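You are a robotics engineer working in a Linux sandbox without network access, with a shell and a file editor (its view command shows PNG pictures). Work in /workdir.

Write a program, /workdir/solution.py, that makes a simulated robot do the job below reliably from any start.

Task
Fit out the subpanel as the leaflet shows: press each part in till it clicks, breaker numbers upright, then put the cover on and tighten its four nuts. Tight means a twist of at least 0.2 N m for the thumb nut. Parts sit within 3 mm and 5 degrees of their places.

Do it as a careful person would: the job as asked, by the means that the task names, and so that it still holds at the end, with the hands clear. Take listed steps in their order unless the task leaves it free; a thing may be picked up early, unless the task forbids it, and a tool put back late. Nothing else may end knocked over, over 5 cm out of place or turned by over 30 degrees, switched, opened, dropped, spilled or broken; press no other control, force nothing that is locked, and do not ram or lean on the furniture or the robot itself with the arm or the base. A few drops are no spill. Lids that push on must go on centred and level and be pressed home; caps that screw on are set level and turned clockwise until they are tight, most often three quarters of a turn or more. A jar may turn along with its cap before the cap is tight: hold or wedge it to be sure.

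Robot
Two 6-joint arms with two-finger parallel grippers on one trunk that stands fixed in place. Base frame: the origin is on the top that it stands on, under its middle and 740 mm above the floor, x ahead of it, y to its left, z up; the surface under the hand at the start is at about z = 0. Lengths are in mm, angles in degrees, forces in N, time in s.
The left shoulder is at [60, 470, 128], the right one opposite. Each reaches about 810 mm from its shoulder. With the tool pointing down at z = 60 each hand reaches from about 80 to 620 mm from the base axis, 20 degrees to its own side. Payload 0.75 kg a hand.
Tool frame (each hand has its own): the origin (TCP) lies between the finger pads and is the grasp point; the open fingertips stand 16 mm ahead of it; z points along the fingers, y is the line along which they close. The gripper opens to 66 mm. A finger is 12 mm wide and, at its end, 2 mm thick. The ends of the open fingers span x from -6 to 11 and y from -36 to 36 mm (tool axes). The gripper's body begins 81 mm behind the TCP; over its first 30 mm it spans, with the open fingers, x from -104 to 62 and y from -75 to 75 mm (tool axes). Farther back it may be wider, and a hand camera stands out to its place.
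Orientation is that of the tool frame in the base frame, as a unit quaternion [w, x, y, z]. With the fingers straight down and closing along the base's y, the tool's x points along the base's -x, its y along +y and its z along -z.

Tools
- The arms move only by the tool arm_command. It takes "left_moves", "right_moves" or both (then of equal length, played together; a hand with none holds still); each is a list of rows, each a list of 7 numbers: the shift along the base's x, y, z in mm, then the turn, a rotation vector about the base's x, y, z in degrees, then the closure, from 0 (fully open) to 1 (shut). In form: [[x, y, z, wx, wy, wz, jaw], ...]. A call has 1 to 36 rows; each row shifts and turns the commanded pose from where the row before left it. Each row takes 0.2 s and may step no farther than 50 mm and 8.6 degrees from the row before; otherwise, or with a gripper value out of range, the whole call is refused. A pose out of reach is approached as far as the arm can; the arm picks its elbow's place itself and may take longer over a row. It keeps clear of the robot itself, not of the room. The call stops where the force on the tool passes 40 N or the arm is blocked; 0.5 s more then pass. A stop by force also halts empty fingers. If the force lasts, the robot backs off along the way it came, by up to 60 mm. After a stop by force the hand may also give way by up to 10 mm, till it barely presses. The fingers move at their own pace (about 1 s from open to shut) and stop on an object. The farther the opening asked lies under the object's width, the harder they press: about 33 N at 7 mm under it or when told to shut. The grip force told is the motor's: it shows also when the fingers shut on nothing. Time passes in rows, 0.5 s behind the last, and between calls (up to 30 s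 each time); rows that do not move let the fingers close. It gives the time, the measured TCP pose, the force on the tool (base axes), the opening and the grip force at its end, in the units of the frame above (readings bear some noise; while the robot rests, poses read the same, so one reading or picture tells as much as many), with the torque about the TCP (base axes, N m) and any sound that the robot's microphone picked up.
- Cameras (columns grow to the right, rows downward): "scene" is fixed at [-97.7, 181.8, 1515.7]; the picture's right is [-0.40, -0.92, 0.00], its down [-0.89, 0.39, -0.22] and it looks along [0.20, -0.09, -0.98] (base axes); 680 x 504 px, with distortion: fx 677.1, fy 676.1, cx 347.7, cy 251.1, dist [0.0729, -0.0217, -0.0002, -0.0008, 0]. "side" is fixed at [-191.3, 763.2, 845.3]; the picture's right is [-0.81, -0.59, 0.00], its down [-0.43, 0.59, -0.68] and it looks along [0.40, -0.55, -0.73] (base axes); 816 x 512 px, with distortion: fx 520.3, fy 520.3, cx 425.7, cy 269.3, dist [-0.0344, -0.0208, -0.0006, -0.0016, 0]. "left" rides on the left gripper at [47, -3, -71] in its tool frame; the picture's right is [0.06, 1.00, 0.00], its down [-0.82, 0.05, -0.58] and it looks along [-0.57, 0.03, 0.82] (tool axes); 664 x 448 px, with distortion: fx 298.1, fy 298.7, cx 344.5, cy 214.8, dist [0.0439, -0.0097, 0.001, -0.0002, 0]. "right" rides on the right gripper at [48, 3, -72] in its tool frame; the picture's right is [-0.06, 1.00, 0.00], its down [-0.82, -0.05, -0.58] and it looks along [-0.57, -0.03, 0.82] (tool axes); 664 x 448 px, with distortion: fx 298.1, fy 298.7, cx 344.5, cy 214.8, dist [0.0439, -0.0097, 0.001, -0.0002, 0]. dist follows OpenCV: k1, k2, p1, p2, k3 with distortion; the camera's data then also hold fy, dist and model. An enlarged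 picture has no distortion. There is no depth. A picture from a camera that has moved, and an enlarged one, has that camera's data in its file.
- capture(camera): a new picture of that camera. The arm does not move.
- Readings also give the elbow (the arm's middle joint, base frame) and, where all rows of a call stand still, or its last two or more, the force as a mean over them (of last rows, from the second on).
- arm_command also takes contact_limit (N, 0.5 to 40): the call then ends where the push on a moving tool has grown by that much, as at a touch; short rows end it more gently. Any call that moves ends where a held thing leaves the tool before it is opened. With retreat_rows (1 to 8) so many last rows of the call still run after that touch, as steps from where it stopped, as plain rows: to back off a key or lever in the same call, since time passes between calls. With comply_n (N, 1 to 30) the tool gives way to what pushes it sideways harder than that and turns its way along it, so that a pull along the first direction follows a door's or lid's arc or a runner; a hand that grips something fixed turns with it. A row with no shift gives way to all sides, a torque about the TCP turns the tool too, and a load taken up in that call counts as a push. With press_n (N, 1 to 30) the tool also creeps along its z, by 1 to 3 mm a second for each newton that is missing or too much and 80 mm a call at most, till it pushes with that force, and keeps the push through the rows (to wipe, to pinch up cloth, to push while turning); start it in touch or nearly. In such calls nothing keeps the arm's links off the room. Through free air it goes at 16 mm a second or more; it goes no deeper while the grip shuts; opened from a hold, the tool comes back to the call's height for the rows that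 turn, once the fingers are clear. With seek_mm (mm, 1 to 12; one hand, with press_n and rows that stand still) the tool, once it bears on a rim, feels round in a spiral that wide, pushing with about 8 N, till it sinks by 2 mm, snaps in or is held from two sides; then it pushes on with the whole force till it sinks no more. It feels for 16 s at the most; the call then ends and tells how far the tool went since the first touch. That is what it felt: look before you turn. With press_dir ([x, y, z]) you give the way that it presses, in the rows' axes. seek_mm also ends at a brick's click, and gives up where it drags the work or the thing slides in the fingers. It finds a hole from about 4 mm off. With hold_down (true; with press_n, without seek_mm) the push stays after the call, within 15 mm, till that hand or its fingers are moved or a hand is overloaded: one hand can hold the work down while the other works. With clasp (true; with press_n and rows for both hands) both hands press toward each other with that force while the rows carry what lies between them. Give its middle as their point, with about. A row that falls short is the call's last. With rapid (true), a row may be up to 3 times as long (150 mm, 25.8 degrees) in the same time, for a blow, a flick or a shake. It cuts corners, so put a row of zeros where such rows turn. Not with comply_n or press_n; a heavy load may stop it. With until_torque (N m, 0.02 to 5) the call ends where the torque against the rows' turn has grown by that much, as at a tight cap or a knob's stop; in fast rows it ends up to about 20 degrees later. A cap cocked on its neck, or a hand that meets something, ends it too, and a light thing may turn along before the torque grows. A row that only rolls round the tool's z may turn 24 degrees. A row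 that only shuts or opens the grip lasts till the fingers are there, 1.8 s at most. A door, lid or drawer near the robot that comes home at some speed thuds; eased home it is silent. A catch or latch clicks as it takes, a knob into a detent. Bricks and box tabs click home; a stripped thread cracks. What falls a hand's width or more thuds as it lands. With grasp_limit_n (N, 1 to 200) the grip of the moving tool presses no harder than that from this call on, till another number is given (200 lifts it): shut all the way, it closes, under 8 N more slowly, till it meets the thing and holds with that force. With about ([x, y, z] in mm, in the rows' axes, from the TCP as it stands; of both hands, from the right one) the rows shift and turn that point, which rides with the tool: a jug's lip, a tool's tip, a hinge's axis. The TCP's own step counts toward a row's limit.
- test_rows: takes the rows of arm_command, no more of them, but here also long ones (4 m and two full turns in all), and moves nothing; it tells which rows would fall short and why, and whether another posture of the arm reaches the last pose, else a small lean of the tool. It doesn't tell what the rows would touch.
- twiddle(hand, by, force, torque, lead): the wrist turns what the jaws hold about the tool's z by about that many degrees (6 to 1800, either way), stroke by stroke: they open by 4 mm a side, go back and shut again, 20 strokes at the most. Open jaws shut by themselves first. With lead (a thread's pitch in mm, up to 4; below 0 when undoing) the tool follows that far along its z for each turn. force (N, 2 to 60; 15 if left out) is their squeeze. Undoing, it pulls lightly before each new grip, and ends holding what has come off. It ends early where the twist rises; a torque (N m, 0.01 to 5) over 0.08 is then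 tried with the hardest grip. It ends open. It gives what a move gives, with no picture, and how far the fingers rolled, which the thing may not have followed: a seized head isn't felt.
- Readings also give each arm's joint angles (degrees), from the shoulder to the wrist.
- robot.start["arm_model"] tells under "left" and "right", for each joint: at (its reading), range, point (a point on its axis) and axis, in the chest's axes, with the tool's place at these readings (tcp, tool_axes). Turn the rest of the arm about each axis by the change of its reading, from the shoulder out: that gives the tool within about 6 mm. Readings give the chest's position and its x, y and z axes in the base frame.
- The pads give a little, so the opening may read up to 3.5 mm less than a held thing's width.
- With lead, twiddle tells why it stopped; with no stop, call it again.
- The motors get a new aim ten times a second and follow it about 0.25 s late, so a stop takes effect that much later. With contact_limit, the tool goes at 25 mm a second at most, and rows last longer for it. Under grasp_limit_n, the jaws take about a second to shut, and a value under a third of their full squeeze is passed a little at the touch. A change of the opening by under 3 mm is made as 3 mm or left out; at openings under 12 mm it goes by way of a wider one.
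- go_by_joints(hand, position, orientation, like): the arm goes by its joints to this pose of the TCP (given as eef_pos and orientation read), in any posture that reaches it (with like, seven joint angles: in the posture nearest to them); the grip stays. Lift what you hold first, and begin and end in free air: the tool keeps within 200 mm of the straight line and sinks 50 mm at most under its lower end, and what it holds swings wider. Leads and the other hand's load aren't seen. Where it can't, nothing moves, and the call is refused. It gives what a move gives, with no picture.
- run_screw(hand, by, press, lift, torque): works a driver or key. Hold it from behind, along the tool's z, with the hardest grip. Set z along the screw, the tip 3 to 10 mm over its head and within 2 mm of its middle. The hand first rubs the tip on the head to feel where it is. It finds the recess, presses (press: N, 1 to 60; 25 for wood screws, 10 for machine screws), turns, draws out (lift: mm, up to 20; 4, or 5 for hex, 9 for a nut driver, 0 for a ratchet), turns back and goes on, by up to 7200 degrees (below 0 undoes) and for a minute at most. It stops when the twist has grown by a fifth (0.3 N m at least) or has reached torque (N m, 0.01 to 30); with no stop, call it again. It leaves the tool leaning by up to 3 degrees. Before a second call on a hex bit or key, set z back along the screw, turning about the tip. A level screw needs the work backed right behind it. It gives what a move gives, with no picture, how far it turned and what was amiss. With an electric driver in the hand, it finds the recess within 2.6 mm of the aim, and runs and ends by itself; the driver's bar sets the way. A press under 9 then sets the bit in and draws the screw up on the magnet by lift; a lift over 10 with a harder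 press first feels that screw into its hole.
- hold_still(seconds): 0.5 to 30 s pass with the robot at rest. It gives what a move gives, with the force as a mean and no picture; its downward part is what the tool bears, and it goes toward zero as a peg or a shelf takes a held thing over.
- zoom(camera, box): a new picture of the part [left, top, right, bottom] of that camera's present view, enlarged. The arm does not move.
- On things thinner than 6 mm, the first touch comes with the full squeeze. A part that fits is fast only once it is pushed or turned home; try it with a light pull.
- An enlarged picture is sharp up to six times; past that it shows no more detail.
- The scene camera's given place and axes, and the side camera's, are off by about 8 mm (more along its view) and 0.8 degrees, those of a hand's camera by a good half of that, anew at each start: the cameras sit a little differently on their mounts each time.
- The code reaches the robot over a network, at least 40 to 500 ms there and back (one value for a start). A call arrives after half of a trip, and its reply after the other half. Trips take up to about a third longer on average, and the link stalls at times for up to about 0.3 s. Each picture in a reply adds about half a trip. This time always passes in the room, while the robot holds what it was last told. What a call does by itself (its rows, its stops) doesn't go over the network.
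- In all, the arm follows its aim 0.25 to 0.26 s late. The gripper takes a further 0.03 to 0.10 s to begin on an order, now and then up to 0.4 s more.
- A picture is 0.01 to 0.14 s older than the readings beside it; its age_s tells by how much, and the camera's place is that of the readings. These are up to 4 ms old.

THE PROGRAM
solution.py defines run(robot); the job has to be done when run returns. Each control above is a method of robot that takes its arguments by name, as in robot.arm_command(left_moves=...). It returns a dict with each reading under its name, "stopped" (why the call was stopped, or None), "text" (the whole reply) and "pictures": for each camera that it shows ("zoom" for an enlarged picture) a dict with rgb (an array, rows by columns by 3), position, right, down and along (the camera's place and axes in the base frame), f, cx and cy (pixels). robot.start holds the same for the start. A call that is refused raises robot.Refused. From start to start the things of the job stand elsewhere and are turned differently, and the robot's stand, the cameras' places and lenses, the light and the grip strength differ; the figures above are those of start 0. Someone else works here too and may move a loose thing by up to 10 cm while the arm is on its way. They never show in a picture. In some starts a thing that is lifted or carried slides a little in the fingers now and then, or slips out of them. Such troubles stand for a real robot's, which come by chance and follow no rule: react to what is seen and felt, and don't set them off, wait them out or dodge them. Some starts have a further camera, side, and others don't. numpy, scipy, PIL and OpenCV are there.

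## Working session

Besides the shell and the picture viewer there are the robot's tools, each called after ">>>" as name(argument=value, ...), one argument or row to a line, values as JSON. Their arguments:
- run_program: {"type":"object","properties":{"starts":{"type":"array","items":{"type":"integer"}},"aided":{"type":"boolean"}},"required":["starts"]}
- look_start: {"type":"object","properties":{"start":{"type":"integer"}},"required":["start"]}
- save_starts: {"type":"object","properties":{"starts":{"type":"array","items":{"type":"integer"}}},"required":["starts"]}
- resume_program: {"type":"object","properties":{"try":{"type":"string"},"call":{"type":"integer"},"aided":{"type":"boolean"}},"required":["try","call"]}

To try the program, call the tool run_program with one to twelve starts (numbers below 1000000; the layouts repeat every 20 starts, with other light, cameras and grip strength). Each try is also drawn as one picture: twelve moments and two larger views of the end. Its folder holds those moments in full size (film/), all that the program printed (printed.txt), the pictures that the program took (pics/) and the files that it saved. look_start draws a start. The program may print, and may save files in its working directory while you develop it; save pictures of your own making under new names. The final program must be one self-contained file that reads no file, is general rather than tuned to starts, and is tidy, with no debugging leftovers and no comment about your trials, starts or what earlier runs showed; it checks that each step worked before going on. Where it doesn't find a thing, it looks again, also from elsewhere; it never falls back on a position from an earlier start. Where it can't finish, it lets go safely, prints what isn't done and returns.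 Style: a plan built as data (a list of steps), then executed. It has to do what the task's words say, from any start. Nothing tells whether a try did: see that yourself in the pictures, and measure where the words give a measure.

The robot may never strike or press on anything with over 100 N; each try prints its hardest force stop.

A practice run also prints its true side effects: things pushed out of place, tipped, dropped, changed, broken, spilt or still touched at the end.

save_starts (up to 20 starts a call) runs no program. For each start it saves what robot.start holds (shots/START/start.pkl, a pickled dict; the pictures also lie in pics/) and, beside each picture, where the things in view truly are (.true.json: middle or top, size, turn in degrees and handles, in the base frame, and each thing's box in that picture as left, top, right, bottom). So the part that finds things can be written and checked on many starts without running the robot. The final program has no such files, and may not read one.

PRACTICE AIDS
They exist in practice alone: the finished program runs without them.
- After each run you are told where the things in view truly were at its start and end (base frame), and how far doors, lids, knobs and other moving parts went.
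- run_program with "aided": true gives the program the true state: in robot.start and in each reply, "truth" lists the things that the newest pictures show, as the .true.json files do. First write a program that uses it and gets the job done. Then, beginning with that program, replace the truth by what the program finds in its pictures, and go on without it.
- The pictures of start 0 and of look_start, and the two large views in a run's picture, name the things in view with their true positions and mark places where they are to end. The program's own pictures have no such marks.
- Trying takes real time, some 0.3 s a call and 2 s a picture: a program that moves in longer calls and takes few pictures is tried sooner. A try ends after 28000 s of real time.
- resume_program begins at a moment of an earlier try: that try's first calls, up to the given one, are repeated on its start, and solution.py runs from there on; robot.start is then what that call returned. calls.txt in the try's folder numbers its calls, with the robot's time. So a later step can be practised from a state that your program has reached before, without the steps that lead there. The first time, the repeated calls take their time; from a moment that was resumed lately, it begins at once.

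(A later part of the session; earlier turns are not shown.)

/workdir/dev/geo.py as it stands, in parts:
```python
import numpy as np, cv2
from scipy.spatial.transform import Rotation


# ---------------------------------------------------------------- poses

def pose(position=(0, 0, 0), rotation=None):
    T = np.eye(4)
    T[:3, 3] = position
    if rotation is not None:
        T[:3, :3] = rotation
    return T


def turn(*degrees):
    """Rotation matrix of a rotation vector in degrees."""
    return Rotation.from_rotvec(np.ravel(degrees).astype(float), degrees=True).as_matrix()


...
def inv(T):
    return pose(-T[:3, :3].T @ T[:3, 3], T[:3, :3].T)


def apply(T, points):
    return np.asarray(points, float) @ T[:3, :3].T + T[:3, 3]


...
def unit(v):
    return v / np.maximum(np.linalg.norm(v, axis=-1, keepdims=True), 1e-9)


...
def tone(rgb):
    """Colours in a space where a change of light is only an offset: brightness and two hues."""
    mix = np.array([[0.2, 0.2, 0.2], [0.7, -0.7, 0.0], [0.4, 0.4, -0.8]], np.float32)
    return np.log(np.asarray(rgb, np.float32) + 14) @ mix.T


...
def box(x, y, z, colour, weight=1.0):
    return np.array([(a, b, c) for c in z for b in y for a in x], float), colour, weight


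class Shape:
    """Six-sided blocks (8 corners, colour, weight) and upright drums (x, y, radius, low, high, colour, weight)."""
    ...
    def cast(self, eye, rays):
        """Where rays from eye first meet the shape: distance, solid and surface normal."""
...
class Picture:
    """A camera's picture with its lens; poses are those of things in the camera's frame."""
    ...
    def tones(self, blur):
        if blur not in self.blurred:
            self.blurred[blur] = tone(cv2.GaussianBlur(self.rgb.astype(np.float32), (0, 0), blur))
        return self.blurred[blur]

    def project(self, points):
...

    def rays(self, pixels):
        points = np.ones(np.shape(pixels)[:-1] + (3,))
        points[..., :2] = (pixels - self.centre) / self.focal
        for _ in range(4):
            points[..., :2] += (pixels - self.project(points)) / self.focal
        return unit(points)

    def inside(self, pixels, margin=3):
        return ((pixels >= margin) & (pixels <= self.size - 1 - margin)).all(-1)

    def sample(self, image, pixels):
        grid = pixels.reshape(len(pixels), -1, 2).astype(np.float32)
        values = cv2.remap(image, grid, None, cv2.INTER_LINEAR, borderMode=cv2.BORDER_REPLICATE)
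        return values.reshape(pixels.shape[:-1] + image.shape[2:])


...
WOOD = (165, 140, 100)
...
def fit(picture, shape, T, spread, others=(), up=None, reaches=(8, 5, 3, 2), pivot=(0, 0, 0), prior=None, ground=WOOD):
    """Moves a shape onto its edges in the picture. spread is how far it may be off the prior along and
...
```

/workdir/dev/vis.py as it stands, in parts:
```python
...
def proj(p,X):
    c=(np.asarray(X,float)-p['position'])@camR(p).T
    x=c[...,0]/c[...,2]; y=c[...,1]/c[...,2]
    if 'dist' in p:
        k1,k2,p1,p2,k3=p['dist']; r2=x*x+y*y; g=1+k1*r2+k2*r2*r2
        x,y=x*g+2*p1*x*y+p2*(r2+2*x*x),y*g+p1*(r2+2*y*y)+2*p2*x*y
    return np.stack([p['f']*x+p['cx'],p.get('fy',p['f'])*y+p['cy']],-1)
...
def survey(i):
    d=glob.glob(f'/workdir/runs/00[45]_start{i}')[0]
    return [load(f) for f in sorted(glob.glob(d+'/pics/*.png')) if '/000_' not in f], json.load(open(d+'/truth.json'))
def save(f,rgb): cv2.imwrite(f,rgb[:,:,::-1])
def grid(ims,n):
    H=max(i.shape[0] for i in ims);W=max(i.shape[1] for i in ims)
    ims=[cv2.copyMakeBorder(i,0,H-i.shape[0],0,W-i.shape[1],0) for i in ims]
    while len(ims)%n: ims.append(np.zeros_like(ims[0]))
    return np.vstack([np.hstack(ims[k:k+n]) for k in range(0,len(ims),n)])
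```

View /tmp/a.png

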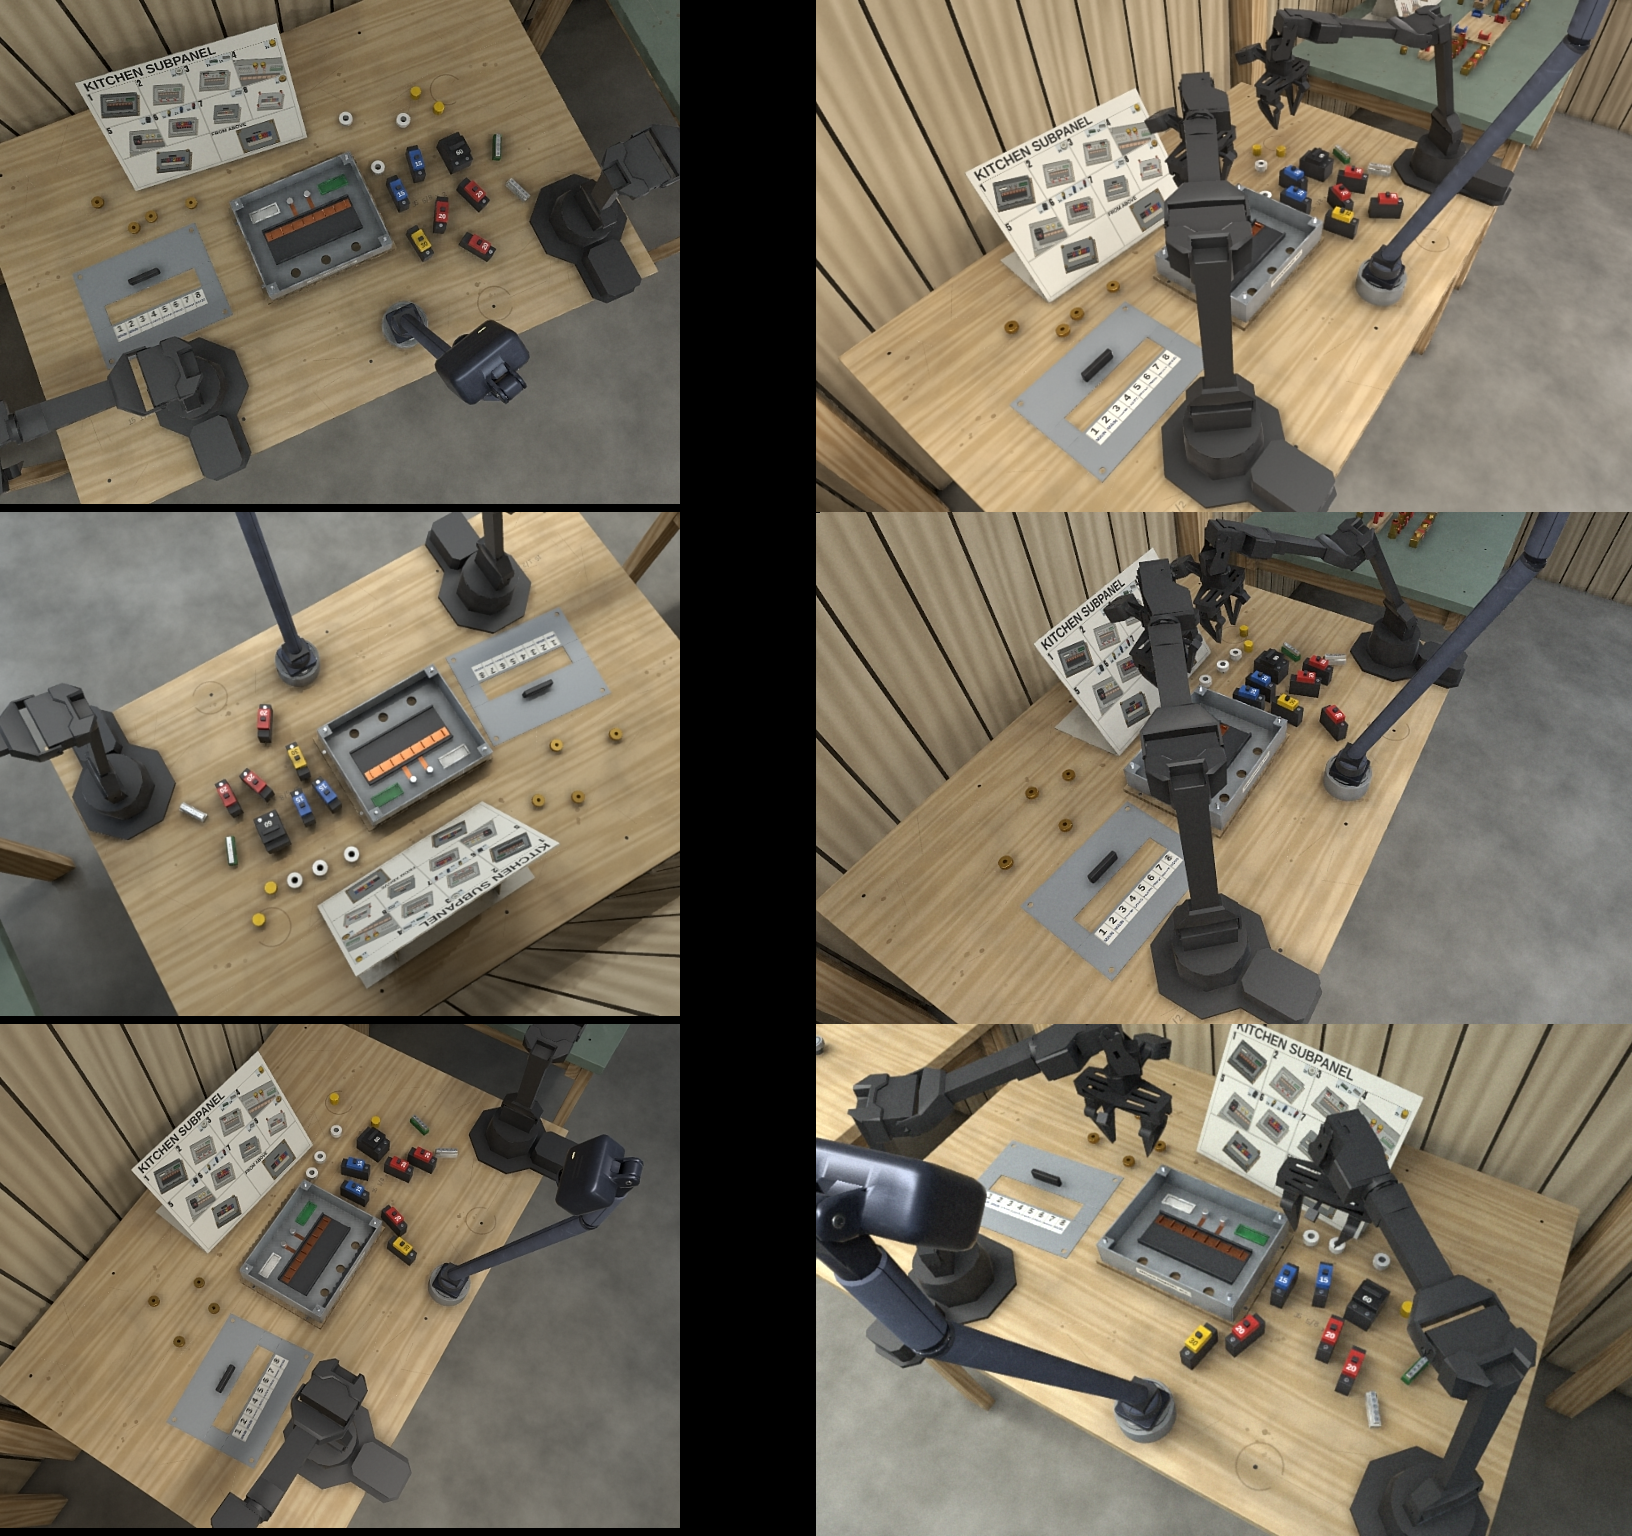

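```bash
cd /workdir/dev; cat > /tmp/a.py <<'EOF'
import sys; sys.path.insert(0,'/workdir/dev')
from vis import *
from geo import *
from scipy.optimize import least_squares
D={0:[(136,191),(306,136),(277,24),(76,83)],14:[(487,289),(319,395),(358,463),(558,331)],5:[(208,228),(313,123),(260,28),(131,147)]}
P={i:survey(i)[0][0] for i in D}
def corners(x,y,a,w,h,lean):
    s,c=np.sin(np.radians(lean)),np.cos(np.radians(lean))
    return apply(pose((x,y,0),turn(0,0,a)),[(0,w/2,0),(0,-w/2,0),(h*s,-w/2,h*c),(h*s,w/2,h*c)])
def res(v): return np.concatenate([(proj(P[i],corners(*v[3+3*k:6+3*k],*v[:3]))-D[i]).ravel() for k,i in enumerate(D)])
r=least_squares(res,[420,300,20]+[500,150,0]*3); print(r.x.round(1),np.abs(r.fun).max())
EOF
python /tmp/a.py
```

```text
[421.  295.1  30.2 524.9 229.9  -4.8 493.1  -7.7   1.2 532.7  27.6  -8.6] 3.514899287256469
```

```bash
mkdir -p /workdir/src; cd /workdir/src
python - <<'EOF'
s=open('/workdir/dev/geo.py').read()
s=s.replace('import numpy as np, cv2\nfrom scipy.spatial.transform import Rotation\n\n\n','')
open('/workdir/src/a_geo.py','w').write(s)
EOF
cat > a0_head.py <<'EOF'
"""Fits out the subpanel: bushings, bars, lug covers, breakers, the cover and its four thumb nuts.

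Lengths are in mm, angles in degrees, forces in N. Poses are 4 x 4 matrices in the base frame.
"""
from dataclasses import dataclass, field
from functools import lru_cache

import cv2
import numpy as np
from scipy.optimize import least_squares
from scipy.spatial.transform import Rotation


EOF
cat > b_models.py <<'EOF'


# ---------------------------------------------------------------- the things of the job

GREY, DARK, COPPER, GREEN = (135, 140, 148), (62, 63, 66), (190, 110, 65), (45, 115, 62)
WHITE, STEEL, BRASS, BLACK = (210, 210, 208), (185, 187, 191), (160, 120, 45), (55, 55, 58)
YELLOW, RED, BLUE, SHEET = (200, 160, 20), (185, 55, 55), (50, 90, 170), (135, 142, 155)
FLOOR, RIM, SLOT = 14.0, 67.5, 26.5
HOLES = [(-82, 75), (-82, 0), (-82, -75)]
LUGS = [(76.1, 21), (76.1, -21)]
STUDS = [(-104, 134), (104, -134), (104, 134), (-104, -134)]


def both(span):
    return span, (-span[1], -span[0])


def disc(x, y, radius, z, colour):
    return x, y, radius, z - 0.3, z + 0.02, colour, 1.0


def panel_shape():
    blocks = [box((-117, 117), (-147, 147), (0, FLOOR), GREY, 0),
              box((-48.3, 38.5), (-108, 108), (FLOOR, 19.5), DARK),
              box((8.9, 29.7), (-104.4, 104.4), (19.5, 19.7), COPPER)]
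    blocks += [box(x, (-148, 148), (0, RIM), GREY, 0.5) for x in both((115, 118))]
    blocks += [box((-118, 118), y, (0, RIM), GREY, 0.5) for y in both((145, 148))]
    blocks += [box(x, y, (64, RIM), GREY, 0.5) for x in both((92.8, 115)) for y in both((122.8, 145))]
    blocks += [box(x, (-108, 108), (19.5, 26), DARK) for x in ((-48.3, -43.2), (33.4, 38.5))]
    blocks += [box((11.5, 27.3), (y - 0.8, y + 0.8), (19.7, 27.4), (150, 75, 40), 0.5)
               for y in SLOT * (np.arange(8) - 3.5)]
    blocks += [box((38.5, x), (y - 5, y + 5), (FLOOR, 14.5), COPPER) for x, y in LUGS]
    for y, colour in ((86.1, WHITE), (-86.1, GREEN)):
        blocks += [box((62.8, 89.6), (y - 34.5, y + 34.5), (FLOOR, 14.3), colour, 0)]
        blocks += [box(x, (y - 34.5, y + 34.5), (FLOOR, 18), colour) for x in ((62.8, 66.6), (85.8, 89.6))]
        blocks += [box((62.8, 89.6), (y + a, y + b), (FLOOR, 18), colour) for a, b in both((30.7, 34.5))]
    drums = [(x, y, 3.8, RIM, 81.4, STEEL, 0.5) for x, y in STUDS]
    drums += [(x, y, 7.9, FLOOR, 30, STEEL, 1.0) for x, y in LUGS]
    drums += [disc(x, y, 11, FLOOR, (85, 70, 48)) for x, y in HOLES]
    return Shape(blocks, drums, 4.0)


def leaflet_shape():
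    front = [(x + 148 * up, y, 257 * up) for up in (0, 1) for y in (-210, 210) for x in (0, 2)]
    return Shape([(np.array(front, float), (225, 222, 210), 1.0)], spacing=10.0)


def cover_shape():
    blocks = [box(x, (-148, 148), (0, 2), SHEET) for x in ((-118, -28.4), (18.3, 118))]
    blocks += [box((-28.4, 18.3), y, (0, 2), SHEET) for y in both((106.8, 148))]
    blocks += [box((37, 47), (-34.2, 34.2), (2, 25), BLACK), box((-70.8, -34.4), (-106.2, 106.2), (2, 2.1), WHITE)]
    return Shape(blocks, [disc(x, y, 4.4, 2, WOOD) for x, y in STUDS], 4.0)


def breaker_shape(colour, poles=1):
    more = SLOT / 2 * (poles - 1)
    blocks = [box((-38, 38), (-12.6 - more, 12.6 + more), (0, 46), BLACK),
              box((-22, 22), (-12.6 - more, 12.6 + more), (46, 60), colour),
              box((-2, 6.4), (-5.5 - more, 5.5 + more), (60, 69), BLACK, 0.5)]
    return Shape(blocks, [(-30.5, y, 3.9, 46, 47, STEEL, 1.0) for y in {-more, more}], 2.5)


def bar_shape(colour):
    return Shape([box((-9.1, 9.1), (-30, 30), (0, 15), colour),
                  box((-5.1, 5.1), (-28, 28), (15, 25.1), (175, 175, 178))], spacing=2.0)


def round_shape(neck, shoulder, radius, top, colour, bore=None, shade=None):
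    drums = [(0, 0, radius, shoulder, top, colour, 1.0), (0, 0, neck, 0, shoulder, colour, 0.5)]
    return Shape([], drums + ([disc(0, 0, bore, top, shade)] if bore else []), 2.0)


@dataclass(eq=False)
class Kind:
    """A kind of thing, with its origin in the middle of its underside. The fingers close along its x
    on width, with their tips at the height grip; period is the turn after which it looks the same."""
    name: str
    shape: Shape
    period: float = 360
    width: float = 0
    grip: float = 0
    handle: float = 0


PANEL = Kind("panel", panel_shape())
LEAFLET = Kind("leaflet", leaflet_shape())
COVER = Kind("cover", cover_shape(), 360, 10, 5, handle=42)
BUSHING = Kind("bushing", round_shape(10.7, 9, 16, 22, WHITE, 7.3, (85, 85, 85)), 0, 32, 12)
LUG_COVER = Kind("lug cover", Shape([], [(0, 0, 12.5, 0, 22, YELLOW, 1), (0, 0, 11.5, 22, 23, YELLOW, 0)], 2), 0, 25, 10)
NUT = Kind("thumb nut", round_shape(8.3, 5.3, 12.8, 14.6, BRASS, 4.05, (70, 45, 15)), 0, 25.6, 6)
NEUTRAL_BAR = Kind("neutral bar", bar_shape(WHITE), 180, 10.2, 16)
GROUND_BAR = Kind("ground bar", bar_shape(GREEN), 180, 10.2, 16)
DOUBLE_BREAKER = Kind("double breaker", breaker_shape(BLACK, 2), 360, 44, 47.5)
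RED_BREAKER = Kind("red breaker", breaker_shape(RED), 360, 44, 47.5)
BLUE_BREAKER = Kind("blue breaker", breaker_shape(BLUE), 360, 44, 47.5)
YELLOW_BREAKER = Kind("yellow breaker", breaker_shape(YELLOW), 360, 44, 47.5)
EOF
cat > c_find.py <<'EOF'


# ---------------------------------------------------------------- finding things

def level(x, y, yaw=0.0, z=0.0):
    return pose((x, y, z), turn(0, 0, yaw))


def yaw_of(T):
    return np.degrees(np.arctan2(T[1, 0], T[0, 0]))


@lru_cache(None)
def top_view(kind):
    """The kind seen from above: the size of a cell, and for each height and colour the cells that show it."""
    points = kind.shape.points
    cell = max(2.0, np.ptp(points[:, :2], axis=0).max() / 50)
    n = int(np.linalg.norm(points[:, :2], axis=1).max() / cell) + 4
    x, y = (a.ravel() for a in np.mgrid[-n:n + 1, -n:n + 1] * cell)
    eye = np.array([0.01, 0.01, 1e4])
    depth, solid, _ = kind.shape.cast(eye, unit(np.c_[x, y, 0 * x] - eye))
    hit = np.isfinite(depth)
    keys = np.c_[np.round((eye[2] - depth[hit]) / (2 * cell)) * 2 * cell, kind.shape.colours[solid[hit]]]
    patches = []
    for key in np.unique(keys, axis=0):
        mask = np.zeros(len(x), np.float32)
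        mask[hit] = (keys == key).all(1)
        if mask.sum() > 0.03 * hit.sum():
            patches.append((key[0], tone(key[1:]), mask.reshape(2 * n + 1, -1)))
    return cell, patches


def table_tone(picture):
    """How far the picture's light and colour cast shift the tone of the wooden top."""
    off = picture.tones(1.2)[::4, ::4].reshape(-1, 3) - tone(WOOD)
    wooden = (np.abs(off) < (0.45, 0.15, 0.2)).all(1)
    return np.median(off[wooden], axis=0) if wooden.sum() > 50 else np.zeros(3)


def suspects(pictures, kind, area, count, yaws):
    """The places in the area (x from, to, y from, to) whose colours look most like the kind from above."""
    cell, patches = top_view(kind)
    n = len(patches[0][2]) // 2
    x, y = np.mgrid[area[0] - n * cell:area[1] + n * cell:cell, area[2] - n * cell:area[3] + n * cell:cell]
    whole = sum(mask for _, _, mask in patches)
    ring = cv2.dilate(whole, np.ones((7, 7))) - cv2.dilate(whole, np.ones((3, 3)))
    layers = []
    for z, colour, mask in patches:
        alike = np.zeros(x.shape, np.float32)
        for picture in pictures:
            pixels = picture.pixels(np.stack([x, y, z + 0 * x], -1))
            off = picture.sample(picture.tones(1.2), pixels) - table_tone(picture) - colour
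            alike = np.maximum(alike, picture.inside(pixels) * np.exp(-((off / (0.4, 0.25, 0.3)) ** 2).sum(-1)))
        share = np.sqrt(mask.sum()) / sum(np.sqrt(m.sum()) for _, _, m in patches)
        layers.append((alike.astype(np.float32), share * (mask / mask.sum() - 0.7 * ring / ring.sum())))
    scores = np.array([sum(cv2.filter2D(alike, -1, cv2.warpAffine(mask, spin, mask.shape)) for alike, mask in layers)
                       for spin in (cv2.getRotationMatrix2D((n, n), yaw, 1) for yaw in yaws)])
    best = scores.max(0) * (x >= area[0]) * (x <= area[1]) * (y >= area[2]) * (y <= area[3])
    peaks = np.argwhere((best == cv2.dilate(best, np.ones((9, 9)))) & (best > 0.1))
    peaks = sorted(map(tuple, peaks), key=lambda p: -best[p])[:count]
    return [level(x[p], y[p], yaws[scores[:, p[0], p[1]].argmax()]) for p in peaks]


def measure(picture, kind, T, others=(), spread=(8, 8, 0.3, 0.2, 0.2, 8), reaches=(8, 5, 3, 2)):
    """Fits a thing that is near the pose T to the picture: its pose and the share of its edges that are seen."""
    back = inv(picture.place)
    scene = [(shape, back @ place) for shape, place in others]
    found, score, _ = fit(picture, kind.shape, back @ T, spread, scene, back[:3, 2], reaches)
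    return picture.place @ found, score


def find(pictures, kind, area, others=(), count=4):
    """Things of the kind that stand on the table within the area, as (score, pose), the surest first."""
    yaws = np.arange(0, kind.period or 1, 6 if top_view(kind)[0] > 2 else 12)
    found = []
    for guess in suspects(pictures, kind, area, count, yaws):
        outline = apply(guess, kind.shape.points)
        picture = max(pictures, key=lambda p: p.inside(p.pixels(outline)).mean() * p.focal[0] ** 0.1)
        scale = picture.focal[0] / np.linalg.norm(picture.place[:3, 3] - guess[:3, 3])
        first = int(np.clip(3 * top_view(kind)[0] * scale, 5, 24))
        trials = []
        for flip in (0, 180) if kind.period == 360 else (0,):
            T, score = measure(picture, kind, guess @ level(0, 0, flip), others, (10, 10, 1.5, 0.5, 0.5, 10),
                               (first, first * 2 // 3, 5, 3, 2, 2))
            trials.append((score, level(T[0, 3], T[1, 3], yaw_of(T))))
        found.append(max(trials, key=lambda trial: trial[0]))
    return sorted(found, key=lambda trial: -trial[0])
EOF
python - <<'EOF'
s=open('/workdir/src/a_geo.py').read()
s=s.replace('''    def rays(self, pixels):''','''    def pixels(self, points):
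        """Where points of the base frame show."""
        return self.project(apply(inv(self.place), points))

    def rays(self, pixels):''')
open('/workdir/src/a_geo.py','w').write(s)
EOF
cat > build.py <<'EOF'
import glob,sys,os
here=os.path.dirname(os.path.abspath(__file__))
text=''.join(open(f).read() for f in sorted(glob.glob(here+'/[a-z]*_*.py')))
open(here+'/../dev/sol.py','w').write(text)
if 'final' in sys.argv: open(here+'/../solution.py','w').write(text)
EOF
python build.py; cd ../dev; cat > t_find.py <<'EOF'
import sys,time
from vis import survey,save,grid,ortho
from sol import *
KINDS=[(PANEL,1),(LEAFLET,1),(COVER,1),(DOUBLE_BREAKER,1),(RED_BREAKER,3),(BLUE_BREAKER,2),(YELLOW_BREAKER,1),(NEUTRAL_BAR,1),(GROUND_BAR,1),(BUSHING,3),(LUG_COVER,2),(NUT,4)]
for i in map(int,sys.argv[1:]):
    ps,truth=survey(i); pics=[Picture(p) for p in ps]; t0=time.time(); known=[]; line=f'{i}:'
    for kind,n in KINDS:
        f=find(pics,kind,(30,680,-700,700),known,n+3)
        tr=[t for t in truth if t['name'].endswith(kind.name)]
        line+=f' {kind.name.replace(" ","")[:6]}['
        for k,(s,T) in enumerate(f[:n+1]):
            ok=''
            if tr and k<n and kind is not NUT:
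                t=min(tr,key=lambda t:np.hypot(*(T[:2,3]-t['centre'][:2]))); d=np.hypot(*(T[:2,3]-t['centre'][:2]))
                a=(yaw_of(T)-t['turned']-90+(90 if kind.period==180 else 0)*0) if 'turned' in t else 0
                if kind.period: a=(a+kind.period/2)%kind.period-kind.period/2
                ok='X' if d>35 else ('R%d'%a if kind.period and abs(a)>6 else '')
            line+=f'{"|" if k==n else " " if k else ""}{s*100:.0f}{ok}'
        line+=']'
        known+=[(kind.shape,T) for s,T in f[:n]]
    print(line,round(time.time()-t0))
EOF
python -c "
from vis import *
print(survey(0)[1][4]); print([(p['rgb'].shape,round(p['f']),round(p['cx']),round(p['cy'])) for p in survey(0)[0]])"
```

```text
{'name': 'neutral bar', 'centre': [180.0, -375.0, 13.0], 'size': [60.0, 18.0, 26.0], 'yaw': 20.0, 'tilt': 0, 'foot_top_z': [0.0, 26.0]}
[((504, 680, 3), 677, 348, 251), ((507, 680, 3), 2057, 1041, 755), ((507, 680, 3), 2035, 364, 752), ((507, 680, 3), 2056, -315, 755), ((507, 680, 3), 2047, 1039, 250), ((507, 680, 3), 2033, 364, 251), ((507, 680, 3), 2045, -313, 250), ((507, 680, 3), 2056, 1040, -254), ((507, 680, 3), 2035, 364, -251), ((507, 680, 3), 2056, -315, -254)]
```

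```bash
cd /workdir/dev; sed -i "s/t\['turned'\]/t['yaw']/; s/'turned' in t/'yaw' in t/" t_find.py; export OMP_NUM_THREADS=1 OPENBLAS_NUM_THREADS=1; (python t_find.py 0 1 2 3 4 5 6 7 8 9 > /tmp/f1.txt 2>&1 &  python t_find.py 10 11 12 13 14 15 16 17 18 19 > /tmp/f2.txt 2>&1; wait); cat /tmp/f1.txt /tmp/f2.txt
```

```text
0: panel[82|28] leafle[22|18] cover[89|31] double[79|13] redbre[79 78 73|68] bluebr[89 80|76] yellow[66X|64] neutra[81|24] ground[63|34] bushin[97 96 94|30] lugcov[88 79] thumbn[91 88 83 79|71] 38
1: panel[67|20] leafle[66|29] cover[97|78] double[88|25] redbre[92 84 79|70] bluebr[93 93|73] yellow[70X|63] neutra[80X|73] ground[88|32] bushin[96 96 95|51] lugcov[81 59X|33] thumbn[95 81 75 66|41] 36
2: panel[84|30] leafle[25|24] cover[97|48] double[56|26] redbre[82 80 77|27] bluebr[85 82|26] yellow[67|23] neutra[77|36] ground[83|46] bushin[99 98 98|57] lugcov[86 83|0] thumbn[96 88 86 86|82] 45
3: panel[76|27] leafle[87|28] cover[96|80] double[81|30] redbre[86 80X 77|62] bluebr[84X 83|72] yellow[66X|50] neutra[100X|99] ground[67|23] bushin[98 97 96|47] lugcov[87 75] thumbn[94 87 85 84|74] 38
4: panel[73|23] leafle[23|22] cover[94|81] double[87|26] redbre[92 87 84|83] bluebr[89 86|83] yellow[83|83] neutra[93X|74] ground[83|81] bushin[99 96 95|51] lugcov[84 82] thumbn[78 76 71 70|6] 41
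5: panel[76|27] leafle[30|20] cover[96|46] double[93|23] redbre[96 93 92|58] bluebr[95 86|15] yellow[84|60] neutra[66|39] ground[90|33] bushin[99 98 98|48] lugcov[78 74|0] thumbn[90 89 89 87|0] 39
6: panel[87|24] leafle[76|21] cover[93|24] double[67|25] redbre[81 76 71|66] bluebr[84 81|65] yellow[68X|63] neutra[72|39] ground[70|36] bushin[99 99 99|53] lugcov[93 55|43] thumbn[99 93 91 91|44] 41
7: panel[71|26] leafle[92|18] cover[96|26] double[64|19] redbre[74 65 63|34] bluebr[79 63|18] yellow[12X|12] neutra[63X|47] ground[43|22] bushin[96 87X 85|83] lugcov[] thumbn[66 63 61 60|54] 42
8: panel[82|20] leafle[85|21] cover[92|26] double[87|29] redbre[96 90 90|69] bluebr[97 91|73] yellow[68X|40] neutra[78|36] ground[87|23] bushin[99 99 99|17] lugcov[95 94] thumbn[93 91 90 85|34] 37
9: panel[80|25] leafle[94|23] cover[92|69] double[67|22] redbre[84 78 77|59] bluebr[88 83|63] yellow[64X|58] neutra[78|42] ground[76|39] bushin[98 97 95|65] lugcov[87 81] thumbn[82 82 75 73|42] 33
10: panel[88|21] leafle[86|27] cover[94|63] double[86|34] redbre[85 83 70|58] bluebr[90 66|54] yellow[62X|58] neutra[69|40] ground[64|16] bushin[97 96 96|19] lugcov[84 77] thumbn[93 75 72 70|67] 38
11: panel[69|28] leafle[95|16] cover[94|85] double[77|21] redbre[75 62 12X|10] bluebr[74 74|13] yellow[12X|10] neutra[67|34] ground[61|32] bushin[98 92 87|63] lugcov[82] thumbn[97 81 80 76|73] 40
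12: panel[74|27] leafle[81|27] cover[97|74] double[75|19] redbre[92 82 82|18] bluebr[86 82|57] yellow[73|16] neutra[93X|88] ground[89|40] bushin[93 92 90|25] lugcov[84 80] thumbn[100 91 79 77|72] 45
13: panel[64|25] leafle[30|21] cover[82|31] double[79|13] redbre[84 80 73|65] bluebr[83 79X|72] yellow[78X|14] neutra[32X|31] ground[56|27] bushin[95 93 92|29] lugcov[89 80] thumbn[74 73 66 58|56] 41
14: panel[72|26] leafle[73|70] cover[96|82] double[74|30] redbre[87 83 82|7] bluebr[12X 6X|4] yellow[13X|4] neutra[76X|61] ground[86|27] bushin[85 84 81|57] lugcov[] thumbn[67 63 62 62|59] 39
15: panel[82|27] leafle[86|16] cover[92|54] double[92|23] redbre[92 83X 83|74] bluebr[90 85X|84] yellow[61X|52] neutra[86|26] ground[72|39] bushin[97 96 95|15] lugcov[85 83] thumbn[93 78 78 75|59] 35
16: panel[65|27] leafle[95|39] cover[96|69] double[51|12] redbre[82 80 73|62] bluebr[77 69|48] yellow[37X|8] neutra[81|34] ground[76|30] bushin[94 93 91|27] lugcov[81 67] thumbn[81 75 71 70|65] 41
17: panel[72|26] leafle[52|33] cover[93X|93] double[69|4] redbre[85 82 79|69] bluebr[88 73|64] yellow[68X|10] neutra[96X|90] ground[84|23] bushin[97 96 91|44] lugcov[80 58] thumbn[81 79 77 68|63] 38
18: panel[62|21] leafle[94|16] cover[94|56] double[61|18] redbre[87X 80 74|68] bluebr[91 87X|71] yellow[87X|79] neutra[70|38] ground[55|26] bushin[89 87 84|40] lugcov[77] thumbn[85 81 78 78|77] 41
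19: panel[78|26] leafle[68|42] cover[96|88] double[88|22] redbre[89X 82 68X|62] bluebr[83 74X|69] yellow[76X|26] neutra[91X|76] ground[58|35] bushin[98 96 96|32] lugcov[79 68] thumbn[89 84 78 74|74] 33
```

```bash
cd /workdir/dev; cat > t_col.py <<'EOF'
import sys,time,pickle
from vis import survey,save,grid,ortho
from sol import *
np.set_printoptions(precision=2,suppress=True,linewidth=220,sign=' ',floatmode='fixed')
KS=[COVER,DOUBLE_BREAKER,RED_BREAKER,BLUE_BREAKER,YELLOW_BREAKER,NEUTRAL_BAR,GROUND_BAR,BUSHING,LUG_COVER,NUT]
res={}; corr={}; crops=[]
for i in range(20):
    ps,truth=survey(i); pics=[Picture(p) for p in ps]
    f=find(pics,BUSHING,(30,680,-700,700),[],5)[:2]+find(pics,COVER,(30,680,-700,700),[],2)[:1]
    A=np.array([T[:2,3] for s,T in f]); tr=np.array([t['centre'][:2] for t in truth if 'bushing' in t['name']]); 
    B=np.array([tr[np.linalg.norm(tr-a,axis=1).argmin()] for a in A[:2]]+[apply(level(*truth[0]['centre'][:2],truth[0]['yaw']+90),(0,0,0))[:2]])
    a=A@[1,1j]; b=B@[1,1j]; k=np.polyfit(b,a,1)
    row=[]
    for t in truth:
        kind=[k_ for k_ in KS if t['name'].endswith(k_.name)][0]
        z=np.polyval(k,t['centre'][0]+1j*t['centre'][1]); T=level(z.real,z.imag,t['yaw']+90)
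        pic=max(pics,key=lambda p:p.inside(p.pixels(apply(T,kind.shape.points))).mean()*p.focal[0]**.1)
        T,sc=measure(pic,kind,T,[],(10,10,1.5,.5,.5,3),(14,10,5,3,2,2))
        cell,patches=top_view(kind)
        for z,c,m in patches:
            n=len(m)//2; ij=np.argwhere(m>0); P=apply(T,np.c_[(ij-n)*cell,np.full(len(ij),z)])
            v=np.median(pic.sample(pic.tones(1.2),pic.pixels(P)).reshape(-1,3),0)-table_tone(pic)
            res.setdefault((kind.name,z,tuple(c.round(2).tolist())),[]).append(np.r_[v,i])
        if kind in (YELLOW_BREAKER,LUG_COVER,NUT,BLUE_BREAKER,NEUTRAL_BAR) and kind not in [r[0] for r in row]:
            p=pic.pixels(apply(T,(0,0,20))); s=int(55*pic.focal[0]/1400)
            row.append((kind,cv2.resize(cv2.getRectSubPix(pic.rgb,(2*s,2*s),tuple(p)),(110,110))))
    crops.append(np.vstack([r[1] for r in row]))
    print(i,table_tone(pics[0]),np.array([table_tone(p)[0] for p in pics[1:]]))
for k,v in res.items():
    v=np.array(v); print(k,'med',np.median(v[:,:3],0),'lo',np.percentile(v[:,:3],4,0),'hi',np.percentile(v[:,:3],96,0))
save('/tmp/a.png',grid(crops,10))
EOF
python t_col.py
```

```text
0 [-0.11 -0.02 -0.06] [-0.16 -0.14 -0.12 -0.10 -0.12 -0.07 -0.03 -0.01  0.00]
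1 [ 0.02 -0.05 -0.12] [-0.00 -0.01  0.01 -0.02  0.06  0.11  0.04  0.10  0.11]
2 [ 0.00 -0.02 -0.07] [-0.04 -0.04 -0.04  0.02 -0.00  0.03  0.01  0.10  0.11]
3 [ 0.02  0.02 -0.04] [ 0.05  0.03  0.03  0.09 -0.03 -0.00  0.14  0.05  0.01]
4 [-0.09  0.00 -0.02] [-0.13 -0.15 -0.12 -0.09 -0.11 -0.04 -0.07  0.00  0.07]
5 [-0.07 -0.01 -0.04] [-0.13 -0.12 -0.04 -0.08 -0.02  0.01 -0.03  0.08  0.00]
6 [ 0.01  0.01 -0.01] [-0.03  0.03 -0.01  0.06  0.07  0.04 -0.06  0.06 -0.07]
7 [ 0.12 -0.03 -0.08] [-0.07  0.21  0.07  0.14  0.11  0.11  0.15  0.08  0.07]
8 [ 0.04 -0.00 -0.03] [ 0.12  0.11 -0.03  0.08  0.12  0.02  0.02  0.08  0.03]
9 [ 0.02 -0.01 -0.03] [-0.02  0.02 -0.27  0.06  0.04 -0.03  0.06  0.04 -0.01]
10 [-0.02 -0.01 -0.07] [ 0.12  0.11  0.12  0.01  0.01  0.05 -0.00 -0.12  0.03]
11 [ 0.02 -0.01 -0.05] [ 0.07  0.11  0.05  0.04 -0.02  0.04 -0.01 -0.02 -0.08]
12 [ 0.01 -0.03 -0.05] [ 0.01 -0.02  0.01 -0.01  0.03  0.10 -0.00  0.08  0.00]
13 [-0.09 -0.02 -0.06] [-0.09 -0.09 -0.08 -0.10 -0.14 -0.04 -0.09 -0.01  0.02]
14 [ 0.01 -0.03 -0.07] [ 0.13  0.11  0.07  0.04 -0.04  0.03  0.00 -0.04 -0.10]
15 [-0.00 -0.03 -0.08] [ 0.09  0.10  0.06 -0.01  0.01  0.05 -0.01 -0.05 -0.01]
16 [ 0.02 -0.05 -0.09] [ 0.00 -0.00  0.01  0.01 -0.02  0.09 -0.00  0.09  0.15]
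17 [ 0.07 -0.01 -0.05] [ 0.03  0.05  0.05  0.06  0.01  0.15  0.05  0.16  0.24]
18 [ 0.01 -0.01 -0.06] [ 0.00  0.10  0.04  0.08  0.02  0.00 -0.01 -0.03 -0.11]
19 [-0.11  0.01 -0.04] [-0.09 -0.12 -0.12 -0.05 -0.13 -0.12 -0.01 -0.02 -0.10]
('cover', np.float64(0.0), (3.0399999618530273, -0.029999999329447746, -0.07999999821186066)) med [ 2.99  0.11  0.30] lo [ 2.95 -0.00  0.04] hi [ 3.07  0.11  0.32]
('cover', np.float64(0.0), (3.25, 0.0, 0.009999999776482582)) med [ 2.99  0.11  0.31] lo [ 2.84  0.02  0.08] hi [ 3.26  0.12  0.33]
('bushing', np.float64(20.0), (3.25, 0.0, 0.009999999776482582)) med [ 3.27  0.02  0.07] lo [ 3.20  0.01  0.06] hi [ 3.31  0.03  0.11]
('bushing', np.float64(24.0), (2.759999990463257, 0.0, -0.0)) med [ 2.83  0.03  0.10] lo [ 2.34  0.01  0.07] hi [ 2.92  0.07  0.20]
('neutral bar', np.float64(16.0), (3.25, 0.0, 0.009999999776482582)) med [ 2.98  0.04  0.11] lo [ 2.91  0.02  0.09] hi [ 3.04  0.05  0.15]
('neutral bar', np.float64(24.0), (3.1500000953674316, 0.0, -0.009999999776482582)) med [ 3.05  0.02  0.07] lo [ 3.00  0.00  0.03] hi [ 3.19  0.03  0.10]
('ground bar', np.float64(16.0), (2.6500000953674316, -0.550000011920929, 0.10999999940395355)) med [ 2.71 -0.12  0.18] lo [ 2.55 -0.21  0.16] hi [ 2.88  0.03  0.20]
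('ground bar', np.float64(24.0), (3.1500000953674316, 0.0, -0.009999999776482582)) med [ 3.05  0.01  0.06] lo [ 2.96 -0.01  0.03] hi [ 3.18  0.03  0.10]
('double breaker', np.float64(44.0), (2.549999952316284, 0.0, -0.029999999329447746)) med [ 2.52  0.02  0.07] lo [ 2.48  0.01  0.04] hi [ 2.61  0.03  0.10]
('double breaker', np.float64(60.0), (2.549999952316284, 0.0, -0.029999999329447746)) med [ 2.47  0.02  0.06] lo [ 2.44  0.01  0.04] hi [ 2.62  0.03  0.08]
('double breaker', np.float64(68.0), (2.549999952316284, 0.0, -0.029999999329447746)) med [ 2.58  0.01  0.04] lo [ 2.51  0.00  0.03] hi [ 2.66  0.02  0.06]
('red breaker', np.float64(44.0), (2.549999952316284, 0.0, -0.029999999329447746)) med [ 2.57  0.03  0.08] lo [ 2.48  0.03  0.06] hi [ 2.72  0.10  0.19]
('red breaker', np.float64(60.0), (2.75, 0.7400000095367432, 0.41999998688697815)) med [ 2.76  0.51  0.39] lo [ 2.68  0.39  0.33] hi [ 2.93  0.64  0.45]
('red breaker', np.float64(68.0), (2.549999952316284, 0.0, -0.029999999329447746)) med [ 2.63  0.08  0.09] lo [ 2.54  0.04  0.06] hi [ 2.77  0.39  0.30]
('blue breaker', np.float64(44.0), (2.549999952316284, 0.0, -0.029999999329447746)) med [ 2.57  0.01  0.04] lo [ 2.52  0.00  0.02] hi [ 2.69  0.03  0.07]
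('blue breaker', np.float64(60.0), (2.799999952316284, -0.3400000035762787, -0.6499999761581421)) med [ 2.81 -0.16 -0.31] lo [ 2.75 -0.24 -0.45] hi [ 2.93 -0.12 -0.27]
('blue breaker', np.float64(68.0), (2.549999952316284, 0.0, -0.029999999329447746)) med [ 2.64 -0.01 -0.03] lo [ 2.58 -0.12 -0.26] hi [ 2.75  0.00  0.01]
('yellow breaker', np.float64(44.0), (2.549999952316284, 0.0, -0.029999999329447746)) med [ 2.61  0.03  0.09] lo [ 2.54  0.02  0.07] hi [ 2.72  0.08  0.22]
('yellow breaker', np.float64(60.0), (2.809999942779541, 0.14000000059604645, 1.3899999856948853)) med [ 2.93  0.13  0.80] lo [ 2.88  0.12  0.66] hi [ 3.04  0.14  0.93]
('yellow breaker', np.float64(68.0), (2.549999952316284, 0.0, -0.029999999329447746)) med [ 2.67  0.04  0.14] lo [ 2.60  0.02  0.09] hi [ 2.78  0.13  0.66]
('thumb nut', np.float64(16.0), (2.380000114440918, 0.25, 0.7099999785423279)) med [ 2.43  0.20  0.67] lo [ 2.17  0.18  0.59] hi [ 2.63  0.24  0.78]
('thumb nut', np.float64(16.0), (2.8299999237060547, 0.18000000715255737, 0.7599999904632568)) med [ 2.84  0.17  0.66] lo [ 2.67  0.15  0.59] hi [ 2.89  0.18  0.68]
```

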